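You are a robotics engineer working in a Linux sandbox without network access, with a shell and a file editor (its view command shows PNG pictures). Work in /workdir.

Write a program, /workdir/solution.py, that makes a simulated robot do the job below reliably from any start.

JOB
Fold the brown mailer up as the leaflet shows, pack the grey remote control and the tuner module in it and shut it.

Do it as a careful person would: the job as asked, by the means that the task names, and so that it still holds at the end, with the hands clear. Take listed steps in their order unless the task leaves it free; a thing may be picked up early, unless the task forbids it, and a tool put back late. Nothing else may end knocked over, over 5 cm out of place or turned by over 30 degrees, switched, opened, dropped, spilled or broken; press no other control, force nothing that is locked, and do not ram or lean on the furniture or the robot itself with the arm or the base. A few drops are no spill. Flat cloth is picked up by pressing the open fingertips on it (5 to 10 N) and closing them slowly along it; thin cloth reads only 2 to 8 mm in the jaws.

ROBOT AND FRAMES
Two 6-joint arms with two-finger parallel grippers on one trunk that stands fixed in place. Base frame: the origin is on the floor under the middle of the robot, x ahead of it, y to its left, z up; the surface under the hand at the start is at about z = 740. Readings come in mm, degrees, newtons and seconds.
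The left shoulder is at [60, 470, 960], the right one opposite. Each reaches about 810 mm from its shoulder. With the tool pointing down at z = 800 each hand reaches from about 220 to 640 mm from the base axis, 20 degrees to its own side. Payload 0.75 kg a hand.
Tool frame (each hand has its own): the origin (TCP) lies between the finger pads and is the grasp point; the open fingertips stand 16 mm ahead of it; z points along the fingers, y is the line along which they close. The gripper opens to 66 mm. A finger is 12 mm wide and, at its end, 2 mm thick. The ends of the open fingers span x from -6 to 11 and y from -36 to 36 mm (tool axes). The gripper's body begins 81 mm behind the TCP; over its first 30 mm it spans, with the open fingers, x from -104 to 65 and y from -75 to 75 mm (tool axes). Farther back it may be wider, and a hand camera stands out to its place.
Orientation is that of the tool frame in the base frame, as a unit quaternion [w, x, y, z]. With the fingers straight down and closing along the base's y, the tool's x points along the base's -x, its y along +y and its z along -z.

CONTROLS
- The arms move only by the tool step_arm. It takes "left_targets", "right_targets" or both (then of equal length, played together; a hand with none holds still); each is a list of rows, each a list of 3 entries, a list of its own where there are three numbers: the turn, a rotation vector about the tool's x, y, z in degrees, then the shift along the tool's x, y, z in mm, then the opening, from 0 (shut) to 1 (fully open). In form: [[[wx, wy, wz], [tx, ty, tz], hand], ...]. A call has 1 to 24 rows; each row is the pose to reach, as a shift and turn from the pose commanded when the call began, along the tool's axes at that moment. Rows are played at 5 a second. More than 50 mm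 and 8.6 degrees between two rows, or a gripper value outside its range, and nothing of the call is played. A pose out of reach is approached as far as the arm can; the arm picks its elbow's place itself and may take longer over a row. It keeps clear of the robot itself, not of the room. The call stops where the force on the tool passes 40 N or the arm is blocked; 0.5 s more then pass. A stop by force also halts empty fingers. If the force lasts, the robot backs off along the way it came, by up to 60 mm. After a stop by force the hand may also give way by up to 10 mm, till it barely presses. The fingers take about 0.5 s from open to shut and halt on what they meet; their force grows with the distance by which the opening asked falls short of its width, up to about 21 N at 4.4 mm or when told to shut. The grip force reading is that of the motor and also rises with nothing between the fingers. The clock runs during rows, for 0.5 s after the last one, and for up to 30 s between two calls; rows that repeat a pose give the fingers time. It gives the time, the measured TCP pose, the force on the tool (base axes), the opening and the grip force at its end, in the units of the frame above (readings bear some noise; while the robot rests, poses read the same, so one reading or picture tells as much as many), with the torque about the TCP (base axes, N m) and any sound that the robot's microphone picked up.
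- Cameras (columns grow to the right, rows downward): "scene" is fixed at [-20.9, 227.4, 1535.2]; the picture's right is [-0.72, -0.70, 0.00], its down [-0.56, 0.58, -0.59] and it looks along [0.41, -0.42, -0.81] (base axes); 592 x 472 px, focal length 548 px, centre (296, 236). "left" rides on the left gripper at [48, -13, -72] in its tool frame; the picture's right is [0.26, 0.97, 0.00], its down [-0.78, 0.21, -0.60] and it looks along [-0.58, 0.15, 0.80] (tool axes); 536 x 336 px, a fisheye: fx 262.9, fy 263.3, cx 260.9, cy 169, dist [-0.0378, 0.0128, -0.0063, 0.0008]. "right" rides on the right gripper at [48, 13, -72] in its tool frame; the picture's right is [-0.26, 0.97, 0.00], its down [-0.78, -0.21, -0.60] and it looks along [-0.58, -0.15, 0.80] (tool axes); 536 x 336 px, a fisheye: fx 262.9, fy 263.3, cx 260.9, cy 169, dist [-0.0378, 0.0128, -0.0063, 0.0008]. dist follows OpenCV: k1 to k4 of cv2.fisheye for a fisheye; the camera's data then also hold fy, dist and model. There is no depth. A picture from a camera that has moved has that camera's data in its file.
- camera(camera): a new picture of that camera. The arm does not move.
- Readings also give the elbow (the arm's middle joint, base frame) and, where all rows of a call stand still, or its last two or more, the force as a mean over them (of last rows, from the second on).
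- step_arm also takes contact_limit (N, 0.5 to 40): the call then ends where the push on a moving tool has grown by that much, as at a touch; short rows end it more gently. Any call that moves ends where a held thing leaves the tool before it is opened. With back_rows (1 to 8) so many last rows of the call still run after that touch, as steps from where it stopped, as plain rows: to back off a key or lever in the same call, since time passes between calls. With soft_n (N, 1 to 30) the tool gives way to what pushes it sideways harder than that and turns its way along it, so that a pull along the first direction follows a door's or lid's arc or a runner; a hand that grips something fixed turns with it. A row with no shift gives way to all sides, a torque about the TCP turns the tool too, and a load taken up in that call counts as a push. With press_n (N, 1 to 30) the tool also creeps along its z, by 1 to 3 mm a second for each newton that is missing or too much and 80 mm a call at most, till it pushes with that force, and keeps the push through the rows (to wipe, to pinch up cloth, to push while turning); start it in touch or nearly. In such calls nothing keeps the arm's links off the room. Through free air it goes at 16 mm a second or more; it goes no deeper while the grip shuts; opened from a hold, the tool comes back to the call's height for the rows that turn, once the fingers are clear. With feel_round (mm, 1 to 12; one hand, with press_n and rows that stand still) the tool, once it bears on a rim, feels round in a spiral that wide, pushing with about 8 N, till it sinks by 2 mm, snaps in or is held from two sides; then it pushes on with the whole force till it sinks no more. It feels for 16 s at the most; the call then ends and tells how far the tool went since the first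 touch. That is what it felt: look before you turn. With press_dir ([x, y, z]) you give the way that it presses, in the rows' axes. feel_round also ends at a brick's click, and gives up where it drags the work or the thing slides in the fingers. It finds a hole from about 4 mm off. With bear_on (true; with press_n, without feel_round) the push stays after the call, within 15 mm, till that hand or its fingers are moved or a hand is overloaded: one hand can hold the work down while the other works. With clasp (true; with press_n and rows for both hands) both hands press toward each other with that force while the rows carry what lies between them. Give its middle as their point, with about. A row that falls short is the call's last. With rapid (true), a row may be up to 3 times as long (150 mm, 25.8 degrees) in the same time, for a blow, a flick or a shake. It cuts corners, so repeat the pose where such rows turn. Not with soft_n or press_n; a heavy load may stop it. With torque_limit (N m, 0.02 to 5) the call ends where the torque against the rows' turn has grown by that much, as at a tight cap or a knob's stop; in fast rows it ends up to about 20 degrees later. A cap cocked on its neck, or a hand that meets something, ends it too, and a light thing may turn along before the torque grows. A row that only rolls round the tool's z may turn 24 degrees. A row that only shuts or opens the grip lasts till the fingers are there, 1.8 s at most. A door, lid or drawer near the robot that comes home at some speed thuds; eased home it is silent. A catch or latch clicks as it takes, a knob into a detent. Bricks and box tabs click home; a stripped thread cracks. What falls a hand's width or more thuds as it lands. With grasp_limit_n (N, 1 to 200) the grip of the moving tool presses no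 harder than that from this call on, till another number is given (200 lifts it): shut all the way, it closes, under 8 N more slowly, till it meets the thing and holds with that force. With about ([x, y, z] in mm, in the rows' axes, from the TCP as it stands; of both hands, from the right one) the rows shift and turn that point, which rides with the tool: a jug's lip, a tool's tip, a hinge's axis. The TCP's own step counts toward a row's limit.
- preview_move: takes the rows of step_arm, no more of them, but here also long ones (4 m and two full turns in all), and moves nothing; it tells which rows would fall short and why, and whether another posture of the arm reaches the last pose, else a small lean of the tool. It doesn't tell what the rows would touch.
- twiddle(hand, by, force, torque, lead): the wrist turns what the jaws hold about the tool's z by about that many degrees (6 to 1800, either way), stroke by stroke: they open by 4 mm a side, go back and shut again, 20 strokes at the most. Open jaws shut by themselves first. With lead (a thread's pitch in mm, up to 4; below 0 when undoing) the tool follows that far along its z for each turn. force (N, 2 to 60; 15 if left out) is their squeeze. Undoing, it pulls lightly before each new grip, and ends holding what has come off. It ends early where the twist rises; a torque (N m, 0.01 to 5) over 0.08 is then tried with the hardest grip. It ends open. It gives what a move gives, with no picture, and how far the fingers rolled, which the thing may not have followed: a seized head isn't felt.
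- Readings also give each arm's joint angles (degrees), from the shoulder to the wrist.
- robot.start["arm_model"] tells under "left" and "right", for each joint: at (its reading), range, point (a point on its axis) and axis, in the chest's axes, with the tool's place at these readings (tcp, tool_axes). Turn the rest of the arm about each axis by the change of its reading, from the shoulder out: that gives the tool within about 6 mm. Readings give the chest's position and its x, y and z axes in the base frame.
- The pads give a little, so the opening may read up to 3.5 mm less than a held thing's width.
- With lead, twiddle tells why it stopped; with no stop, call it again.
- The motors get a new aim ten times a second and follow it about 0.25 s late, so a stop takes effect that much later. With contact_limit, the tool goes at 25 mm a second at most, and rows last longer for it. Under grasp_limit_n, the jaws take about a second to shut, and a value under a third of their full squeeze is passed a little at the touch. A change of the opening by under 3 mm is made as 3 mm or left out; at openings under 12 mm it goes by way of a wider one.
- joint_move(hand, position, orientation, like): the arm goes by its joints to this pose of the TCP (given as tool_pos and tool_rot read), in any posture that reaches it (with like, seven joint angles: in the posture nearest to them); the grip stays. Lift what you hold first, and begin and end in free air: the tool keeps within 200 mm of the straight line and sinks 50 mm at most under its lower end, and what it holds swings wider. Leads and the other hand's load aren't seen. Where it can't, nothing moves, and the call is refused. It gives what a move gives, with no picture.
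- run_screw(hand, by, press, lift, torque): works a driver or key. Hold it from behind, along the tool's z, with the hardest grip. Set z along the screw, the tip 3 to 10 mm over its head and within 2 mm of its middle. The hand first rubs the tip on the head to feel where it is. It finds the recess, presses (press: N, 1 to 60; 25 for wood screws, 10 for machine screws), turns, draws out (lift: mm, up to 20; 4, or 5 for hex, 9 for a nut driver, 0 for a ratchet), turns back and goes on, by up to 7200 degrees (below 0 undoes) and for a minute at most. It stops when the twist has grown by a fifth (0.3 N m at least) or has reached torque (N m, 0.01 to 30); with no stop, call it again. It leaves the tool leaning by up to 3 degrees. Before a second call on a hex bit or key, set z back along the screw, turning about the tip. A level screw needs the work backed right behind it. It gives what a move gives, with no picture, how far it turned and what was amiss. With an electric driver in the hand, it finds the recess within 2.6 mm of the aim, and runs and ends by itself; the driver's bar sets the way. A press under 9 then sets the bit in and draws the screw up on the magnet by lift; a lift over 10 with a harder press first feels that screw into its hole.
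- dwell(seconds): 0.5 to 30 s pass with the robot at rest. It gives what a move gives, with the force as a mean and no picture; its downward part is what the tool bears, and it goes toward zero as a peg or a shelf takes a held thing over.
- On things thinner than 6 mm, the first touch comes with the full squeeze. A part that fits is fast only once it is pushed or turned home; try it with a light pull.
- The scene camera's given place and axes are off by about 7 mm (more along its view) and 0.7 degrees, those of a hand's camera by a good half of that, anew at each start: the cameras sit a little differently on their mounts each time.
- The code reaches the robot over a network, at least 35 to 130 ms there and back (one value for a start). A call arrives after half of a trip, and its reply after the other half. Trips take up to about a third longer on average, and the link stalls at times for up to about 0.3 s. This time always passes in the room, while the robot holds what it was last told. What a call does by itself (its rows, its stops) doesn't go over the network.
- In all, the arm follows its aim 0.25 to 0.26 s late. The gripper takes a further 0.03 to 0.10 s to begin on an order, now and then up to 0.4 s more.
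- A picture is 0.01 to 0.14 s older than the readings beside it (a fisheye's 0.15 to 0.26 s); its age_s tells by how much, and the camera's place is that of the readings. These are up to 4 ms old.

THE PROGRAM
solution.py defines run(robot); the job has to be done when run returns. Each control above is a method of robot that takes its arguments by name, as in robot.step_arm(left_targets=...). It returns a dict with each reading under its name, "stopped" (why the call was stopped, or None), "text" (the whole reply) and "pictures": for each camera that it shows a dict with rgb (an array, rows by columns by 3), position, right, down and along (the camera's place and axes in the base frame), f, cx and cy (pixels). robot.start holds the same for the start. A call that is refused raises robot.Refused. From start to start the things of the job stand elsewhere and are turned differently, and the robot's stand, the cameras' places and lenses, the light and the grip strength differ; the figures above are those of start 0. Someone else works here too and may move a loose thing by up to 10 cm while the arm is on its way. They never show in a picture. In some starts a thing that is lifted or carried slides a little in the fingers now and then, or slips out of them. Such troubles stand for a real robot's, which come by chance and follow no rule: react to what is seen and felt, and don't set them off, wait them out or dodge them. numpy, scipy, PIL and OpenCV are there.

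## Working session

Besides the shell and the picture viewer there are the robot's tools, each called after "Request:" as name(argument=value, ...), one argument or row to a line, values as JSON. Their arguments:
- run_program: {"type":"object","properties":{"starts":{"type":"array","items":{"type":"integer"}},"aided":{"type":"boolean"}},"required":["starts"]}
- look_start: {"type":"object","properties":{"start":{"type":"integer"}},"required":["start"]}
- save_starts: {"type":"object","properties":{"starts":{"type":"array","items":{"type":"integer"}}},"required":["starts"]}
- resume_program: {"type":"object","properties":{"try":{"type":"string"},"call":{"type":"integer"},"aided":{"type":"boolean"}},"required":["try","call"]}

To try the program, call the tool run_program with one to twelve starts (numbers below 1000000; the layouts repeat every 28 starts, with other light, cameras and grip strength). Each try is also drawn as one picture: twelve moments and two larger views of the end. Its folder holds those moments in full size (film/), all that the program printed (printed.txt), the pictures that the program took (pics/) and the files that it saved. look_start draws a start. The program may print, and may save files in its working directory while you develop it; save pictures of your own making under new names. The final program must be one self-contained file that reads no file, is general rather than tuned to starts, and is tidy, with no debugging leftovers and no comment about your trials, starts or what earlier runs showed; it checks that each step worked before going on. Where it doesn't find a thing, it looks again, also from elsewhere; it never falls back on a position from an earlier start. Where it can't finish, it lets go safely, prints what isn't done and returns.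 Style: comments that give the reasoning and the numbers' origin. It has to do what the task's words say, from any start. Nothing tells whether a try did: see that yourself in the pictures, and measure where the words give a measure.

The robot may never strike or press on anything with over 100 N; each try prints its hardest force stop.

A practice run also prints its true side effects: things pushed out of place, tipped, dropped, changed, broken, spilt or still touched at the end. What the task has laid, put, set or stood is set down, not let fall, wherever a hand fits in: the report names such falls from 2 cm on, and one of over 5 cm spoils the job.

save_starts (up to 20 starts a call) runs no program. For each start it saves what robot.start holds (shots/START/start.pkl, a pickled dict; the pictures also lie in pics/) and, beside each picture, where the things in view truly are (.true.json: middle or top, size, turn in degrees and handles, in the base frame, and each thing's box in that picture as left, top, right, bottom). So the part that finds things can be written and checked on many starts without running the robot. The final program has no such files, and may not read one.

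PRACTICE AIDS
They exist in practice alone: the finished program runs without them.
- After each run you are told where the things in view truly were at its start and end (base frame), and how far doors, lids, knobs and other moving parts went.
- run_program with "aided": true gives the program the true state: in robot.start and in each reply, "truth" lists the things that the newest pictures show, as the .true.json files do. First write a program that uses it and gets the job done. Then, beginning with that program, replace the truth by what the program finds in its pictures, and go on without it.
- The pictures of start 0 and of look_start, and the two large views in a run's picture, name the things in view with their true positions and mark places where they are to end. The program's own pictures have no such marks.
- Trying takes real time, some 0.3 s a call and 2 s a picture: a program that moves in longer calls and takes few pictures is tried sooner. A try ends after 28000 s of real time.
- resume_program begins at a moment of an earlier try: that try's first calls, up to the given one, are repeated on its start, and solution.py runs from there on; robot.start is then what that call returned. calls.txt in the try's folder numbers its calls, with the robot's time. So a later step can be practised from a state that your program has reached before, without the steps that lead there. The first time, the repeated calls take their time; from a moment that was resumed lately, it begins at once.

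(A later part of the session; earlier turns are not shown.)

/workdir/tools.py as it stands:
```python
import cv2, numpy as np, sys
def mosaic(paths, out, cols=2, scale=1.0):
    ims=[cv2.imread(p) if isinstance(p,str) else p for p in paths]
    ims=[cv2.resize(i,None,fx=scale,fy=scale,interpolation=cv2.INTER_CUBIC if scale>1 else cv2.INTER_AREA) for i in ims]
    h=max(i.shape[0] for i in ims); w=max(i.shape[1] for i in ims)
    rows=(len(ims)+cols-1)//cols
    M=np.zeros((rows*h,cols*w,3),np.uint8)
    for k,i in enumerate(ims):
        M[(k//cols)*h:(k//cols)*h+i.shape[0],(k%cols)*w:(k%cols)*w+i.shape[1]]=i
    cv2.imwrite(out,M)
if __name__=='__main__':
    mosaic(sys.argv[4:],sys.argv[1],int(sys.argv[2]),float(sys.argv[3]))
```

```bash
cd /workdir; python3 - <<'E'
import json,glob,pickle,numpy as np,collections
acc=collections.defaultdict(lambda: collections.defaultdict(list))
for s in range(40):
    T={}
    for f in glob.glob(f'shots/{s}/pics/*.true.json'):
        for t in json.load(open(f))['things']: T[t['name']]=t
    m=T['brown mailer']; a=np.radians(m['yaw']+90)
    # box frame: X toward lid (back), Y to left
    R=np.array([[np.cos(a),-np.sin(a),0],[np.sin(a),np.cos(a),0],[0,0,1]]); c=np.array(m['centre']); c[2]=740
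    for n,t in T.items():
        for k in('centre','pivot','top'):
            if k in t: acc[n][k].append(R.T@(np.array(t[k])-c))
        if 'handles' in t: acc[n]['handle'].append(R.T@(np.array(t['handles'][0])-c))
        if 'axis' in t: acc[n]['axis'].append(R.T@np.array(t['axis']))
        if 'shut_open' in t: acc[n]['so'].append(t['shut_open'])
        if 'size' in t: acc[n]['size'].append(t['size'])
    if 'leaflet' in T and s<28: print(s,{k:v for k,v in T['leaflet'].items() if k!='box'})
for n in sorted(acc):
    print(n, {k:(np.round(np.mean(v,0),1).tolist(), round(float(np.std(v,0).max()),1)) for k,v in acc[n].items()})
E
python3 tools.py v/b.png 3 1 shots/{10,11,12,13,14,15,16,17,18}/pics/000_scene.png
```

```text
13 {'name': 'leaflet', 'centre': [745.0, 783.0, 873.0], 'size': [420.0, 193.0, 265.0], 'yaw': -90.0, 'tilt': 0, 'foot_top_z': [740.0, 1005.0]}
air blower {'centre': ([55.9, 429.3, 56.0], 135.3), 'size': ([42.0, 42.0, 112.0], 0.0)}
brown mailer {'centre': ([0.0, 0.0, 1.0], 0.0), 'size': ([186.0, 113.0, 3.0], 0.0)}
brown mailer back wall {'centre': ([87.2, 0.0, 1.0], 0.6), 'pivot': ([56.5, 0.1, 1.0], 0.5), 'axis': ([0.0, -1.0, 0.0], 0.0), 'so': ([90.0, 0.0], 0.0)}
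brown mailer front wall {'centre': ([-86.6, -0.1, 1.0], 0.4), 'pivot': ([-56.4, -0.1, 1.0], 0.5), 'axis': ([-0.0, 1.0, 0.0], 0.0), 'so': ([90.0, 0.0], 0.0)}
brown mailer inside {'top': ([4.0, -0.0, 3.0], 0.4), 'size': ([142.0, 86.0], 0.0)}
brown mailer left back ear {'centre': ([85.6, 115.0, 1.0], 0.8), 'pivot': ([87.8, 90.0, 1.0], 0.8), 'handle': ([81.7, 134.5, 1.0], 0.9), 'axis': ([1.0, 0.0, 0.0], 0.0), 'so': ([90.0, 0.0], 0.0)}
brown mailer left front ear {'centre': ([-85.8, 114.9, 1.0], 0.8), 'pivot': ([-87.9, 89.9, 1.0], 0.7), 'handle': ([-81.8, 134.4, 1.0], 0.9), 'axis': ([1.0, 0.0, 0.0], 0.0), 'so': ([90.0, 0.0], 0.0)}
brown mailer left inner wall {'centre': ([0.1, 191.2, 1.0], 1.2), 'pivot': ([-0.0, 161.2, 1.0], 1.1), 'handle': ([-0.1, 213.5, 1.0], 1.3), 'axis': ([1.0, 0.0, 0.0], 0.0), 'so': ([90.0, 0.0], 0.0)}
brown mailer left lid wing {'centre': ([173.0, 104.7, 1.0], 0.9), 'pivot': ([170.7, 82.3, 1.0], 0.9), 'handle': ([184.4, 126.3, 1.0], 1.0), 'axis': ([1.0, 0.0, 0.0], 0.0), 'so': ([90.0, 0.0], 0.0)}
brown mailer left outer wall {'centre': ([-0.1, 124.1, 1.0], 0.8), 'pivot': ([0.1, 93.3, 1.0], 0.7), 'axis': ([1.0, 0.0, 0.0], 0.0), 'so': ([90.0, 0.0], 0.0)}
brown mailer left wall top {'centre': ([-0.1, 157.9, 1.0], 1.0), 'pivot': ([0.0, 154.4, 1.0], 1.1), 'axis': ([1.0, 0.0, 0.0], 0.0), 'so': ([90.0, 0.0], 0.0)}
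brown mailer lid {'centre': ([172.7, 0.1, 1.0], 0.9), 'pivot': ([117.6, 0.2, 1.0], 0.6), 'axis': ([0.0, -1.0, 0.0], 0.0), 'so': ([90.0, 0.0], 0.0)}
brown mailer right back ear {'centre': ([85.5, -114.9, 1.0], 0.6), 'pivot': ([87.5, -89.9, 1.0], 0.7), 'handle': ([81.7, -134.5, 1.0], 0.5), 'axis': ([-1.0, -0.0, 0.0], 0.0), 'so': ([90.0, 0.0], 0.0)}
brown mailer right front ear {'centre': ([-85.5, -115.0, 1.0], 0.7), 'pivot': ([-87.9, -89.8, 1.0], 0.6), 'handle': ([-81.6, -134.5, 1.0], 0.8), 'axis': ([-1.0, -0.0, 0.0], 0.0), 'so': ([90.0, 0.0], 0.0)}
brown mailer right inner wall {'centre': ([0.1, -191.0, 1.0], 1.1), 'pivot': ([-0.0, -161.2, 1.0], 0.8), 'handle': ([0.1, -213.3, 1.0], 1.2), 'axis': ([-1.0, -0.0, 0.0], 0.0), 'so': ([90.0, 0.0], 0.0)}
brown mailer right lid wing {'centre': ([173.0, -105.1, 1.0], 1.0), 'pivot': ([170.6, -82.5, 1.0], 0.9), 'handle': ([184.3, -126.5, 1.0], 0.9), 'axis': ([-1.0, 0.0, 0.0], 0.0), 'so': ([90.0, 0.0], 0.0)}
brown mailer right outer wall {'centre': ([-0.1, -124.0, 1.0], 0.7), 'pivot': ([0.0, -93.3, 1.0], 0.6), 'axis': ([-1.0, -0.0, 0.0], 0.0), 'so': ([90.0, 0.0], 0.0)}
brown mailer right wall top {'centre': ([0.1, -157.8, 1.0], 0.9), 'pivot': ([0.0, -154.3, 1.0], 0.9), 'axis': ([-1.0, -0.0, 0.0], 0.0), 'so': ([90.0, 0.0], 0.0)}
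brown mailer tuck flap {'centre': ([254.4, -0.5, 1.0], 1.4), 'pivot': ([227.2, -0.2, 1.0], 1.2), 'handle': ([273.1, -0.3, 1.0], 1.4), 'axis': ([0.0, -1.0, 0.0], 0.0), 'so': ([90.0, 0.0], 0.0)}
caddy {'centre': ([74.2, 575.8, 14.0], 202.6), 'size': ([210.0, 280.0, 28.0], 0.0)}
grey remote control {'centre': ([53.6, -291.5, 9.0], 113.9), 'size': ([42.0, 132.0, 17.0], 0.0)}
leaflet {'centre': ([396.0, 814.0, 133.0], 0.0), 'size': ([420.0, 193.0, 265.0], 0.0)}
lens brush {'centre': ([-18.6, 423.5, 49.0], 128.1), 'size': ([23.0, 23.0, 98.0], 0.0)}
screen cleaner {'centre': ([270.7, 417.8, 52.0], 67.1), 'size': ([35.0, 35.0, 104.0], 0.0)}
swab tube {'centre': ([102.0, 438.9, 45.0], 114.7), 'size': ([25.0, 25.0, 90.0], 0.0)}
tuner module {'centre': ([144.2, 263.4, 8.0], 99.4), 'size': ([40.0, 80.0, 17.0], 0.0)}
```

View /workdir/v/b.png

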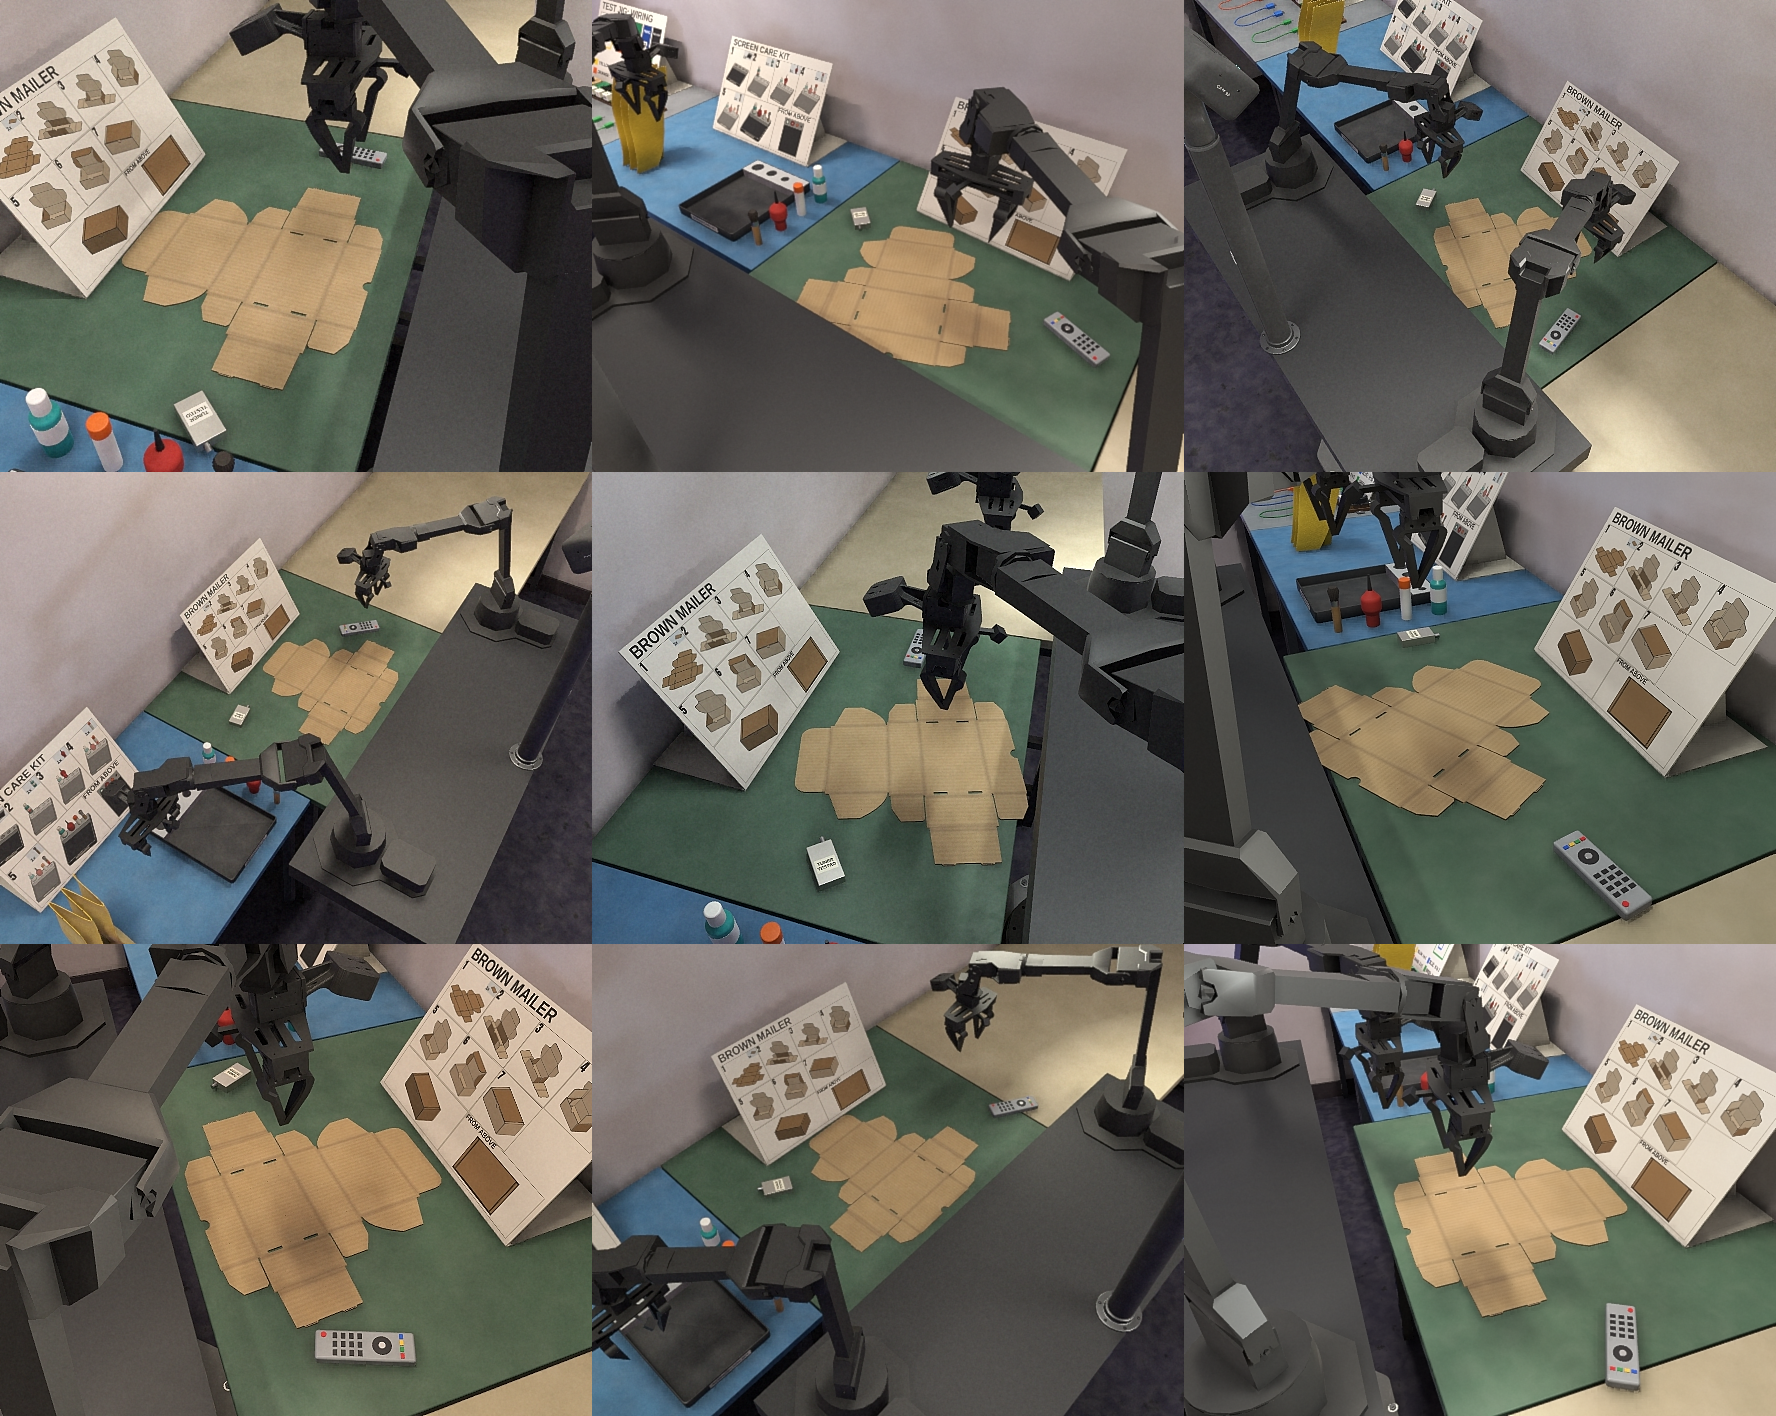

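```bash
cd /workdir; pip list 2>/dev/null | head -40; free -g; cat > solution.py <<'E'
import numpy as np, cv2
from scipy.spatial.transform import Rotation as Rot
def q2R(q): return Rot.from_quat([q[1],q[2],q[3],q[0]]).as_matrix()
def frame(z,y):
    z=np.array(z,float);z/=np.linalg.norm(z);y=np.array(y,float);y-=z*(y@z);y/=np.linalg.norm(y)
    return np.c_[np.cross(y,z),y,z]
def run(robot):
    last=[robot.start]
    def go(h,p,R,g=1.0):
        r=last[0]
        p0=np.array(r[h+'_tool_pos']);R0=q2R(r[h+'_tool_rot'])
        d=R0.T@(np.array(p)-p0);w=Rot.from_matrix(R0.T@R).as_rotvec(degrees=True)
        n=int(max(np.linalg.norm(d)/40,np.linalg.norm(w)/7))+1
        rows=[[list(w*k/n),list(d*k/n),g] for k in range(1,n+1)]
        r=robot.step_arm(**{h+'_targets':rows}); last[0]=r
        print(h,p,r['text'],r.keys())
    print(dir(robot))
    go('left',[400,300,1000],frame([0,0,-1],[0,1,0]))
    go('right',[520,-90,930],frame([1,0,-0.05],[0,1,0]))
    r=robot.camera(camera='right'); print(r['text'])
    r=robot.camera(camera='scene')
    go('right',[600,-90,920],frame([1,0,0.1],[0,1,0]))
    r=robot.camera(camera='right')
    r=robot.camera(camera='scene')
    print(robot.preview_move(right_targets=[[[0,0,0],[0,0,300],1]])['text'])
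E
```

```text
               total        used        free      shared  buff/cache   available
Mem:               3           0           3           0           0           3
Swap:              0           0           0
```

Request:
run_program(
  starts=[10],
  aided=true,
)

```text
start 10: the program ran to its end; ended at 7 s after 8 calls; force stops 0; side effects: none; picture: runs/003_start10/film.png
truly, at the start (base frame, mm): brown mailer middle [372.0, -4.0, 741.0], turned -90.0 degrees; grey remote control middle [371.0, -353.0, 749.0], turned 87.0 degrees; brown mailer inside top [376.0, -3.0, 743.0], turned -90.0 degrees; tuner module middle [395.0, 300.0, 748.0], turned 51.0 degrees; brown mailer right front ear middle [287.0, -119.0, 741.0], turned to -0.0 degrees (shut 90.0, open 0.0); brown mailer right outer wall middle [372.0, -128.0, 741.0], turned to -0.0 degrees (shut 90.0, open 0.0); brown mailer right wall top middle [373.0, -161.0, 741.0], turned to 0.0 degrees (shut 90.0, open 0.0); brown mailer right inner wall middle [373.0, -195.0, 741.0], turned to 0.0 degrees (shut 90.0, open 0.0); brown mailer left front ear middle [285.0, 111.0, 741.0], turned to -0.0 degrees (shut 90.0, open 0.0); brown mailer front wall middle [285.0, -4.0, 741.0], turned to 0.0 degrees (shut 90.0, open 0.0); brown mailer left outer wall middle [371.0, 120.0, 741.0], turned to -0.0 degrees (shut 90.0, open 0.0); brown mailer right back ear middle [458.0, -118.0, 741.0], turned to 0.0 degrees (shut 90.0, open 0.0); brown mailer left wall top middle [370.0, 154.0, 741.0], turned to 0.0 degrees (shut 90.0, open 0.0); brown mailer left inner wall middle [370.0, 188.0, 741.0], turned to 0.0 degrees (shut 90.0, open 0.0); brown mailer back wall middle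 [459.0, -3.0, 741.0], turned to -0.0 degrees (shut 90.0, open 0.0); brown mailer left back ear middle [456.0, 112.0, 741.0], turned to 0.0 degrees (shut 90.0, open 0.0)
truly, at the end (base frame, mm): brown mailer middle [372.0, -4.0, 741.0], turned -90.0 degrees; grey remote control middle [371.0, -353.0, 749.0], turned 87.0 degrees; brown mailer inside top [376.0, -3.0, 743.0], turned -90.0 degrees; tuner module middle [395.0, 300.0, 748.0], turned 51.0 degrees; leaflet middle [752.0, -54.0, 873.0], turned -90.0 degrees; brown mailer right lid wing middle [545.0, -107.0, 741.0], turned to 0.0 degrees (shut 90.0, open 0.0); brown mailer tuck flap middle [626.0, -2.0, 741.0], turned to -0.0 degrees (shut 90.0, open 0.0); brown mailer lid middle [544.0, -2.0, 741.0], turned to -0.0 degrees (shut 90.0, open 0.0); brown mailer right back ear middle [458.0, -118.0, 741.0], turned to 0.0 degrees (shut 90.0, open 0.0); air blower middle [400.0, 377.0, 796.0], turned -90.0 degrees; lens brush middle [325.0, 377.0, 789.0], turned -90.0 degrees; swab tube middle [475.0, 377.0, 785.0], turned -90.0 degrees; brown mailer back wall middle [459.0, -3.0, 741.0], turned to -0.0 degrees (shut 90.0, open 0.0); brown mailer left lid wing middle [544.0, 102.0, 741.0], turned to 0.0 degrees (shut 90.0, open 0.0); screen cleaner middle [550.0, 377.0, 792.0], turned -90.0 degrees; brown mailer left inner wall middle [370.0, 188.0, 741.0], turned to 0.0 degrees (shut 90.0, open 0.0)
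truly, parts that move: brown mailer right front ear turns from 90 (shut) to 0 (open) degrees: -0 at the start, -0 to -0 on the way, -0 at the end; brown mailer right outer wall turns from 90 (shut) to 0 (open) degrees: -0 at the start, -0 to -0 on the way, -0 at the end; brown mailer right wall top turns from 90 (shut) to 0 (open) degrees: 0 at the start, 0 to 0 on the way, 0 at the end; brown mailer right inner wall turns from 90 (shut) to 0 (open) degrees: 0 at the start, 0 to 0 on the way, 0 at the end; brown mailer left front ear turns from 90 (shut) to 0 (open) degrees: -0 at the start, -0 to -0 on the way, -0 at the end; brown mailer front wall turns from 90 (shut) to 0 (open) degrees: 0 at the start, 0 to 0 on the way, 0 at the end; brown mailer left outer wall turns from 90 (shut) to 0 (open) degrees: -0 at the start, -0 to -0 on the way, -0 at the end; brown mailer right back ear turns from 90 (shut) to 0 (open) degrees: 0 at the start, 0 to 0 on the way, 0 at the end
ol_rot: [-0.001, 0.0, 1.0, -0.004]
left_ft_force: [0.5, -1.5, 1.5]
left_torque: [0.14, 0.09, 0.0]
left_grip_width: 66.1
left_grasp_force: 0.1
left_joint angles: [26.5, 4.5, 0.0, 95.9, 0.5, 79.6, 26.3]
left_elbow: [134.1, 432.7, 1254.1]
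right_tool_pos: [517.6, -90.6, 930.9]
right_tool_rot: [0.683, 0.001, 0.73, -0.001]
right_ft_force: [-3.6, -5.5, 3.5]
right_torque: [0.07, 0.13, 0.02]
right_grip_width: 66.1
right_grasp_force: 0.0
right_joint angles: [55.8, 40.6, 0.0, 92.5, -111.9, 63.0, 137.1]
right_elbow: [194.9, -270.8, 1149.1]
right joints allow a turn about the tool's z of: [30.0, -310.0]
chest position: [0.1, 0.1, 960.0]
chest axes: [[1.0, 0.0, 0.0], [0.0, 1.0, 0.0], [0.0, 0.0, 1.0]] dict_keys(['stopped', 'text', 't', 'left_tool_pos', 'left_tool_rot', 'left_ft_force', 'left_torque', 'left_grip_width', 'left_grasp_force', 'left_joint angles', 'left_elbow', 'right_tool_pos', 'right_tool_rot', 'right_ft_force', 'right_torque', 'right_grip_width', 'right_grasp_force', 'right_joint angles', 'right_elbow', "right joints allow a turn about the tool's z of", 'chest position', 'chest axes', 'truth', 'pictures'])
taken
right [600, -90, 920] t: 6.8
left_tool_pos: [397.8, 300.2, 1000.9]
left_tool_rot: [-0.001, 0.0, 1.0, -0.004]
left_ft_force: [0.6, -0.2, 0.7]
left_torque: [0.15, 0.11, 0.0]
left_grip_width: 66.1
left_grasp_force: 0.0
left_joint angles: [26.5, 4.5, 0.0, 95.9, 0.5, 79.6, 26.3]
left_elbow: [134.1, 432.7, 1254.1]
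right_tool_pos: [602.6, -91.7, 920.5]
right_tool_rot: [0.743, 0.0, 0.669, -0.002]
right_ft_force: [-6.9, -6.3, 3.4]
right_torque: [0.04, -0.11, -0.17]
right_grip_width: 66.1
right_grasp_force: 0.1
right_joint angles: [47.8, 54.1, 0.0, 74.7, -124.1, 63.0, 139.3]
right_elbow: [246.9, -264.0, 1087.9]
right joints allow a turn about the tool's z of: [30.0, -310.0]
chest position: [0.1, 0.1, 960.0]
chest axes: [[1.0, 0.0, 0.0], [0.0, 1.0, 0.0], [0.0, 0.0, 1.0]] dict_keys(['stopped', 'text', 't', 'left_tool_pos', 'left_tool_rot', 'left_ft_force', 'left_torque', 'left_grip_width', 'left_grasp_force', 'left_joint angles', 'left_elbow', 'right_tool_pos', 'right_tool_rot', 'right_ft_force', 'right_torque', 'right_grip_width', 'right_grasp_force', 'right_joint angles', 'right_elbow', "right joints allow a turn about the tool's z of", 'chest position', 'chest axes', 'truth', 'pictures'])
right hand would fall short: row 1 (row 1: joint 2 at its end (1 is at the shoulder); short by 196.0 mm and 0.0 degrees; no clear posture reaches the last pose from here)
```

```bash
cd /workdir; ls -R runs/003_start10; cat runs/003_start10/calls.txt | cut -c1-300; head -c 1500 runs/003_start10/printed.txt; python3 tools.py v/a.png 2 1.7 runs/003_start10/pics/*.png
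```

```text
runs/003_start10:
calls.txt
film
film.png
pics
printed.txt
solution.py

runs/003_start10/film:
00_0s.png
01_0s.png
02_5s.png
03_5s.png
04_5s.png
05_6s.png
06_6s.png
07_7s.png
08_7s.png
09_7s.png
10_7s.png
11_7s.png

runs/003_start10/pics:
000_left.json
000_left.png
000_right.json
000_right.png
000_scene.json
000_scene.png
004_right.json
004_right.png
005_scene.json
005_scene.png
007_right.json
007_right.png
008_scene.json
008_scene.png
1 2.0 s step_arm
2 5.2 s step_arm
3 5.4 s camera
4 5.5 s camera
5 6.8 s step_arm
6 6.9 s camera
7 7.0 s camera
8 7.2 s preview_move
['Refused', '__class__', '__delattr__', '__dict__', '__dir__', '__doc__', '__eq__', '__firstlineno__', '__format__', '__ge__', '__getattr__', '__getattribute__', '__getstate__', '__gt__', '__hash__', '__init__', '__init_subclass__', '__le__', '__lt__', '__module__', '__ne__', '__new__', '__reduce__', '__reduce_ex__', '__repr__', '__setattr__', '__sizeof__', '__static_attributes__', '__str__', '__subclasshook__', '__weakref__', '_answer', '_n', 'start']
left [400, 300, 1000] t: 2.0
left_tool_pos: [397.8, 300.0, 1001.4]
left_tool_rot: [-0.001, -0.001, 1.0, -0.004]
left_ft_force: [2.1, -1.9, 2.4]
left_torque: [0.14, 0.1, 0.01]
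left_grip_width: 66.1
left_grasp_force: 0.2
left_joint angles: [26.5, 4.4, 0.0, 95.8, 0.4, 79.7, 26.5]
left_elbow: [134.1, 432.7, 1254.1]
right_tool_pos: [325.3, -137.6, 1059.0]
right_tool_rot: [-0.005, -0.002, 1.0, -0.006]
right_ft_force: [0.9, 2.2, 1.5]
right_torque: [-0.02, 0.06, 0.0]
right_grip_width: 66.1
right_grasp_force: 0.1
right_joint angles: [51.4, 13.8, 0.0, 72.1, 0.0, 95.1, 51.1]
right_elbow: [140.8, -368.9, 1236.8]
left joints allow a turn about the tool's z of: [200.0, -140.0]
chest position: [0.1, 0.1, 960.0]
chest axes: [[1.0, 0.0, 0.0], [0.0, 1.0, 0.0], [0.0, 0.0, 1.0]] dict_keys(['stopped', 'text', 't', 'left_tool_pos', 'left_tool_rot', 'left_ft_force', 'left_torque', 'left_grip_width', 'left_grasp_force', 'left_joint angles', 'left_elbow', 'right_tool_pos', 'right_tool_rot', 'right_ft_force', 'right_torque', 'right_grip_width', 'right_g
```

View /workdir/v/a.png

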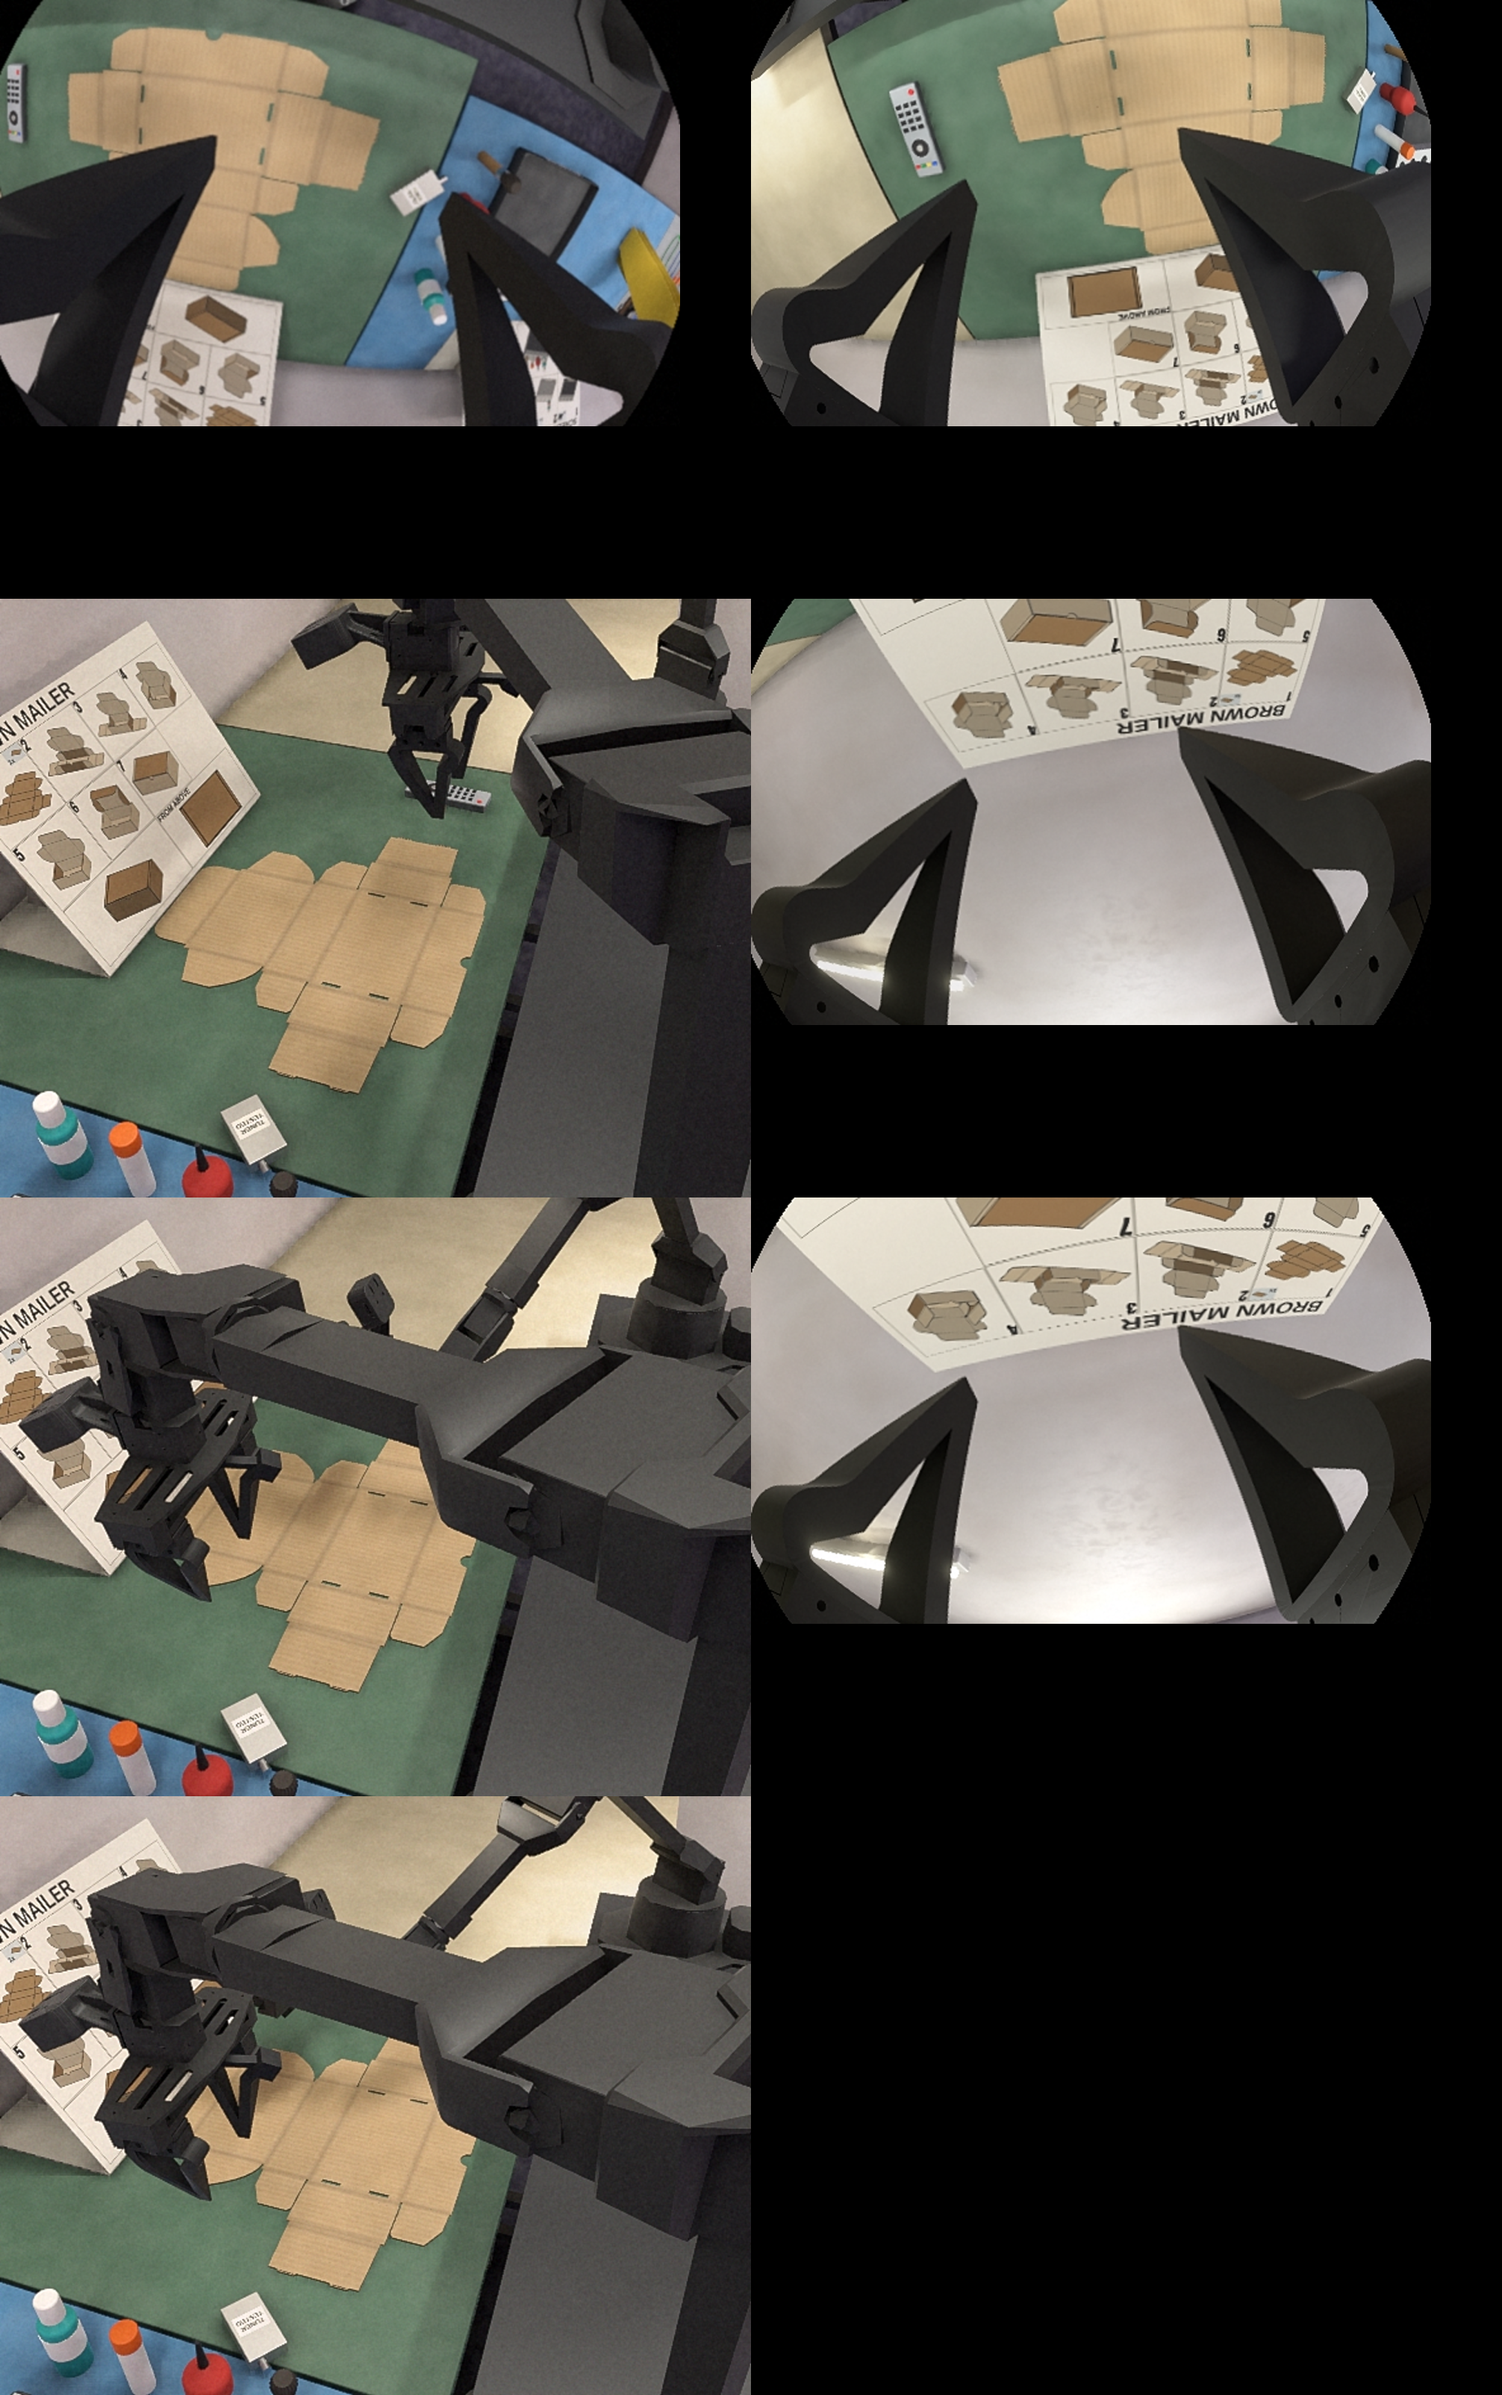

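```bash
cd /workdir; python3 - <<'E'
import cv2,numpy as np
a=cv2.imread('runs/003_start10/pics/007_right.png')[::-1,::-1][190:336,70:480]
b=cv2.imread('shots/4/pics/000_scene.png')[80:400,380:592]
c=cv2.imread('shots/7/pics/000_scene.png')[20:300,0:250]
a=cv2.resize(a,None,fx=3.6,fy=3.6,interpolation=cv2.INTER_CUBIC)
b=cv2.resize(b,None,fx=3,fy=3,interpolation=cv2.INTER_CUBIC)
c=cv2.resize(c,None,fx=3.3,fy=3.3,interpolation=cv2.INTER_CUBIC)
M=np.zeros((a.shape[0]+960,1480,3),np.uint8)
M[:a.shape[0],:a.shape[1]]=a;M[a.shape[0]:,:b.shape[1]]=b;M[a.shape[0]:a.shape[0]+c.shape[0],650:650+c.shape[1]]=c
cv2.imwrite('v/a.png',M)
E
which gcc g++ cc; python3 -c "import mujoco" ; python3 -c "import matplotlib; print('mpl')"; python3 -c "import numba"; python3 -c "import cv2,scipy,numpy;print(cv2.__version__,scipy.__version__,numpy.__version__)"
```

```text
4.12.0 1.16.1 2.3.5which: no gcc in (/usr/local/sbin:/usr/local/bin:/usr/sbin:/usr/bin:/sbin:/bin)
which: no g++ in (/usr/local/sbin:/usr/local/bin:/usr/sbin:/usr/bin:/sbin:/bin)
which: no cc in (/usr/local/sbin:/usr/local/bin:/usr/sbin:/usr/bin:/sbin:/bin)
Traceback (most recent call last):
  File "<string>", line 1, in <module>
    import matplotlib; print('mpl')
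    ^^^^^^^^^^^^^^^^^
ModuleNotFoundError: No module named 'matplotlib'
Traceback (most recent call last):
  File "<string>", line 1, in <module>
    import numba
ModuleNotFoundError: No module named 'numba'
```

View /workdir/v/a.png

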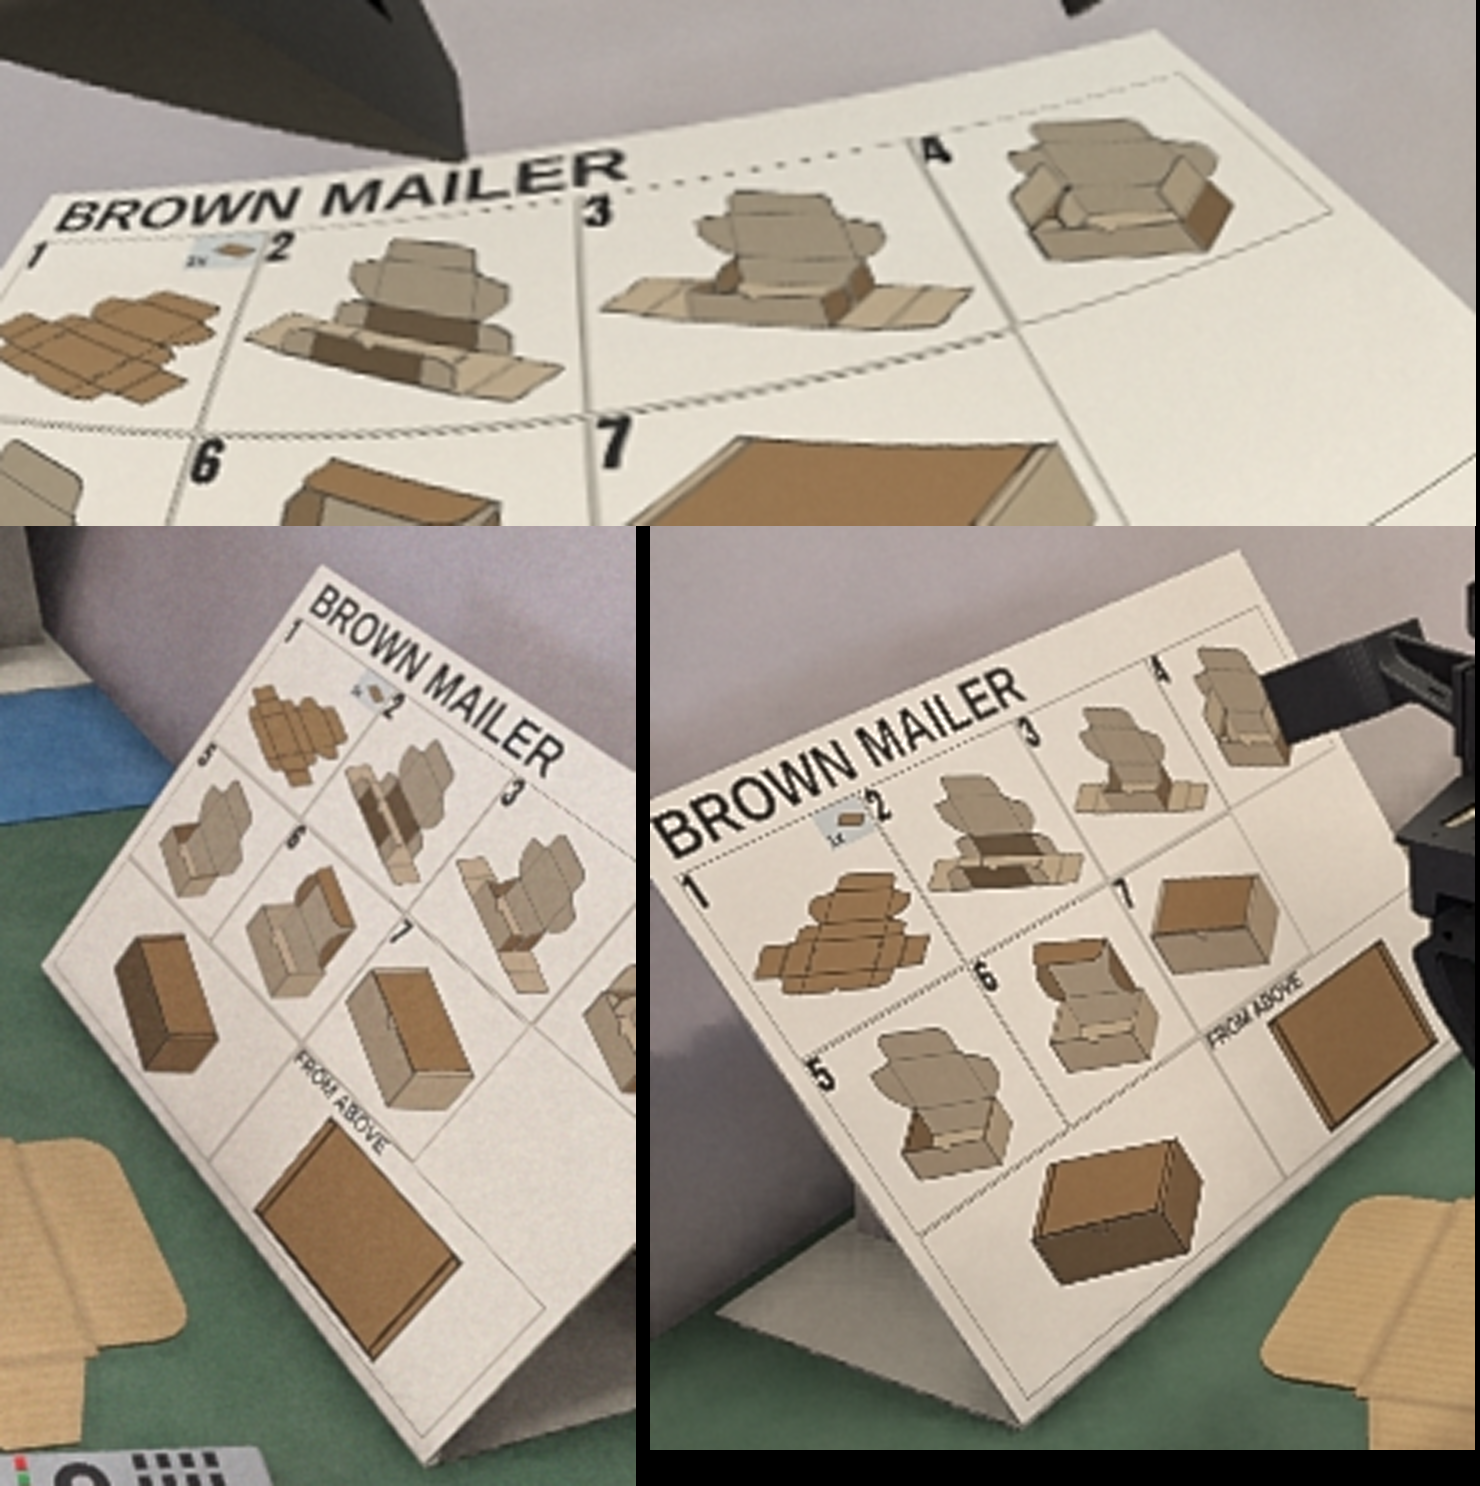

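```bash
cd /workdir; cat > cam0.py <<'E'
import numpy as np, cv2, json, glob, pickle
def project(pic,P):
    R=np.array([pic['right'],pic['down'],pic['along']],float)
    q=(np.asarray(P,float)-np.array(pic['position']))@R.T
    if pic.get('model')=='fisheye':
        r=np.hypot(q[...,0],q[...,1])+1e-9; th=np.arctan2(r,q[...,2]); k=pic['dist']; t2=th*th
        td=th*(1+t2*(k[0]+t2*(k[1]+t2*(k[2]+t2*k[3]))))
        return np.stack([pic['f']*td*q[...,0]/r+pic['cx'],pic['fy']*td*q[...,1]/r+pic['cy']],-1)
    return np.stack([pic['f']*q[...,0]/q[...,2]+pic['cx'],pic['f']*q[...,1]/q[...,2]+pic['cy']],-1)
def truth(s):
    T={}
    for f in glob.glob(f'shots/{s}/pics/*.true.json'):
        for t in json.load(open(f))['things']: T[t['name']]=t
    return T
def start(s): return pickle.load(open(f'shots/{s}/start.pkl','rb'))
E
python3 - <<'E'
from cam0 import *
S=3
xs=np.arange(-150,310,1/S); ys=np.arange(-250,250,1/S)
X,Y=np.meshgrid(xs,ys)
ims={}
for s in range(40):
    T=truth(s); m=T['brown mailer']; a=np.radians(m['yaw']+90); c=m['centre']
    P=np.stack([c[0]+X*np.cos(a)-Y*np.sin(a),c[1]+X*np.sin(a)+Y*np.cos(a),743+0*X],-1)
    pic=start(s)['pictures']['scene']; uv=project(pic,P).astype(np.float32)
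    ims[s]=cv2.remap(pic['rgb'],uv[...,0]-.5,uv[...,1]-.5,cv2.INTER_CUBIC)
    print(s,{k:v for k,v in pic.items() if k not in('rgb','right','down','along')}, pic['rgb'].shape) if s<12 else 0
pickle.dump(ims,open('/tmp/rect.pkl','wb'))
from tools import mosaic
mosaic([ims[s][...,::-1].copy() for s in range(40)],'v/a.png',8,0.13)
E
```

```text
0 {'position': array([ -20.9,  227.4, 1535.2]), 'f': 547.6, 'cx': 296.0, 'cy': 236.0, 'age_s': 0.032} (472, 592, 3)
1 {'position': array([-239.8, -522.7, 1933.8]), 'f': 648.4, 'cx': 296.0, 'cy': 236.0, 'age_s': 0.044} (472, 592, 3)
2 {'position': array([ 196.5, -739.3, 1402.2]), 'f': 589.1, 'cx': 296.0, 'cy': 236.0, 'age_s': 0.021} (472, 592, 3)
3 {'position': array([ 233.6,  592.8, 1529.6]), 'f': 505.7, 'cx': 296.0, 'cy': 236.0, 'age_s': 0.04} (472, 592, 3)
4 {'position': array([ 264.9, -598.7, 1385.7]), 'f': 558.8, 'cx': 296.0, 'cy': 236.0, 'age_s': 0.045} (472, 592, 3)
5 {'position': array([-701.7, 1177.1, 2239.9]), 'f': 648.4, 'cx': 296.0, 'cy': 236.0, 'age_s': 0.086} (472, 592, 3)
6 {'position': array([ 236.3, -666. , 1306.3]), 'f': 566.4, 'cx': 296.0, 'cy': 236.0, 'age_s': 0.043} (472, 592, 3)
7 {'position': array([  95.9,  752.5, 1303.6]), 'f': 586.6, 'cx': 296.0, 'cy': 236.0, 'age_s': 0.076} (472, 592, 3)
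8 {'position': array([ 183. , -753.4, 1451.8]), 'f': 563.6, 'cx': 296.0, 'cy': 236.0, 'age_s': 0.027} (472, 592, 3)
9 {'position': array([ 185.5, -652.8, 1388.3]), 'f': 648.4, 'cx': 296.0, 'cy': 236.0, 'age_s': 0.074} (472, 592, 3)
10 {'position': array([ 149.2,  666.4, 1410.8]), 'f': 601.9, 'cx': 296.0, 'cy': 236.0, 'age_s': 0.112} (472, 592, 3)
11 {'position': array([-255.3, -376.5, 1522.4]), 'f': 509.8, 'cx': 296.0, 'cy': 236.0, 'age_s': 0.069} (472, 592, 3)
```

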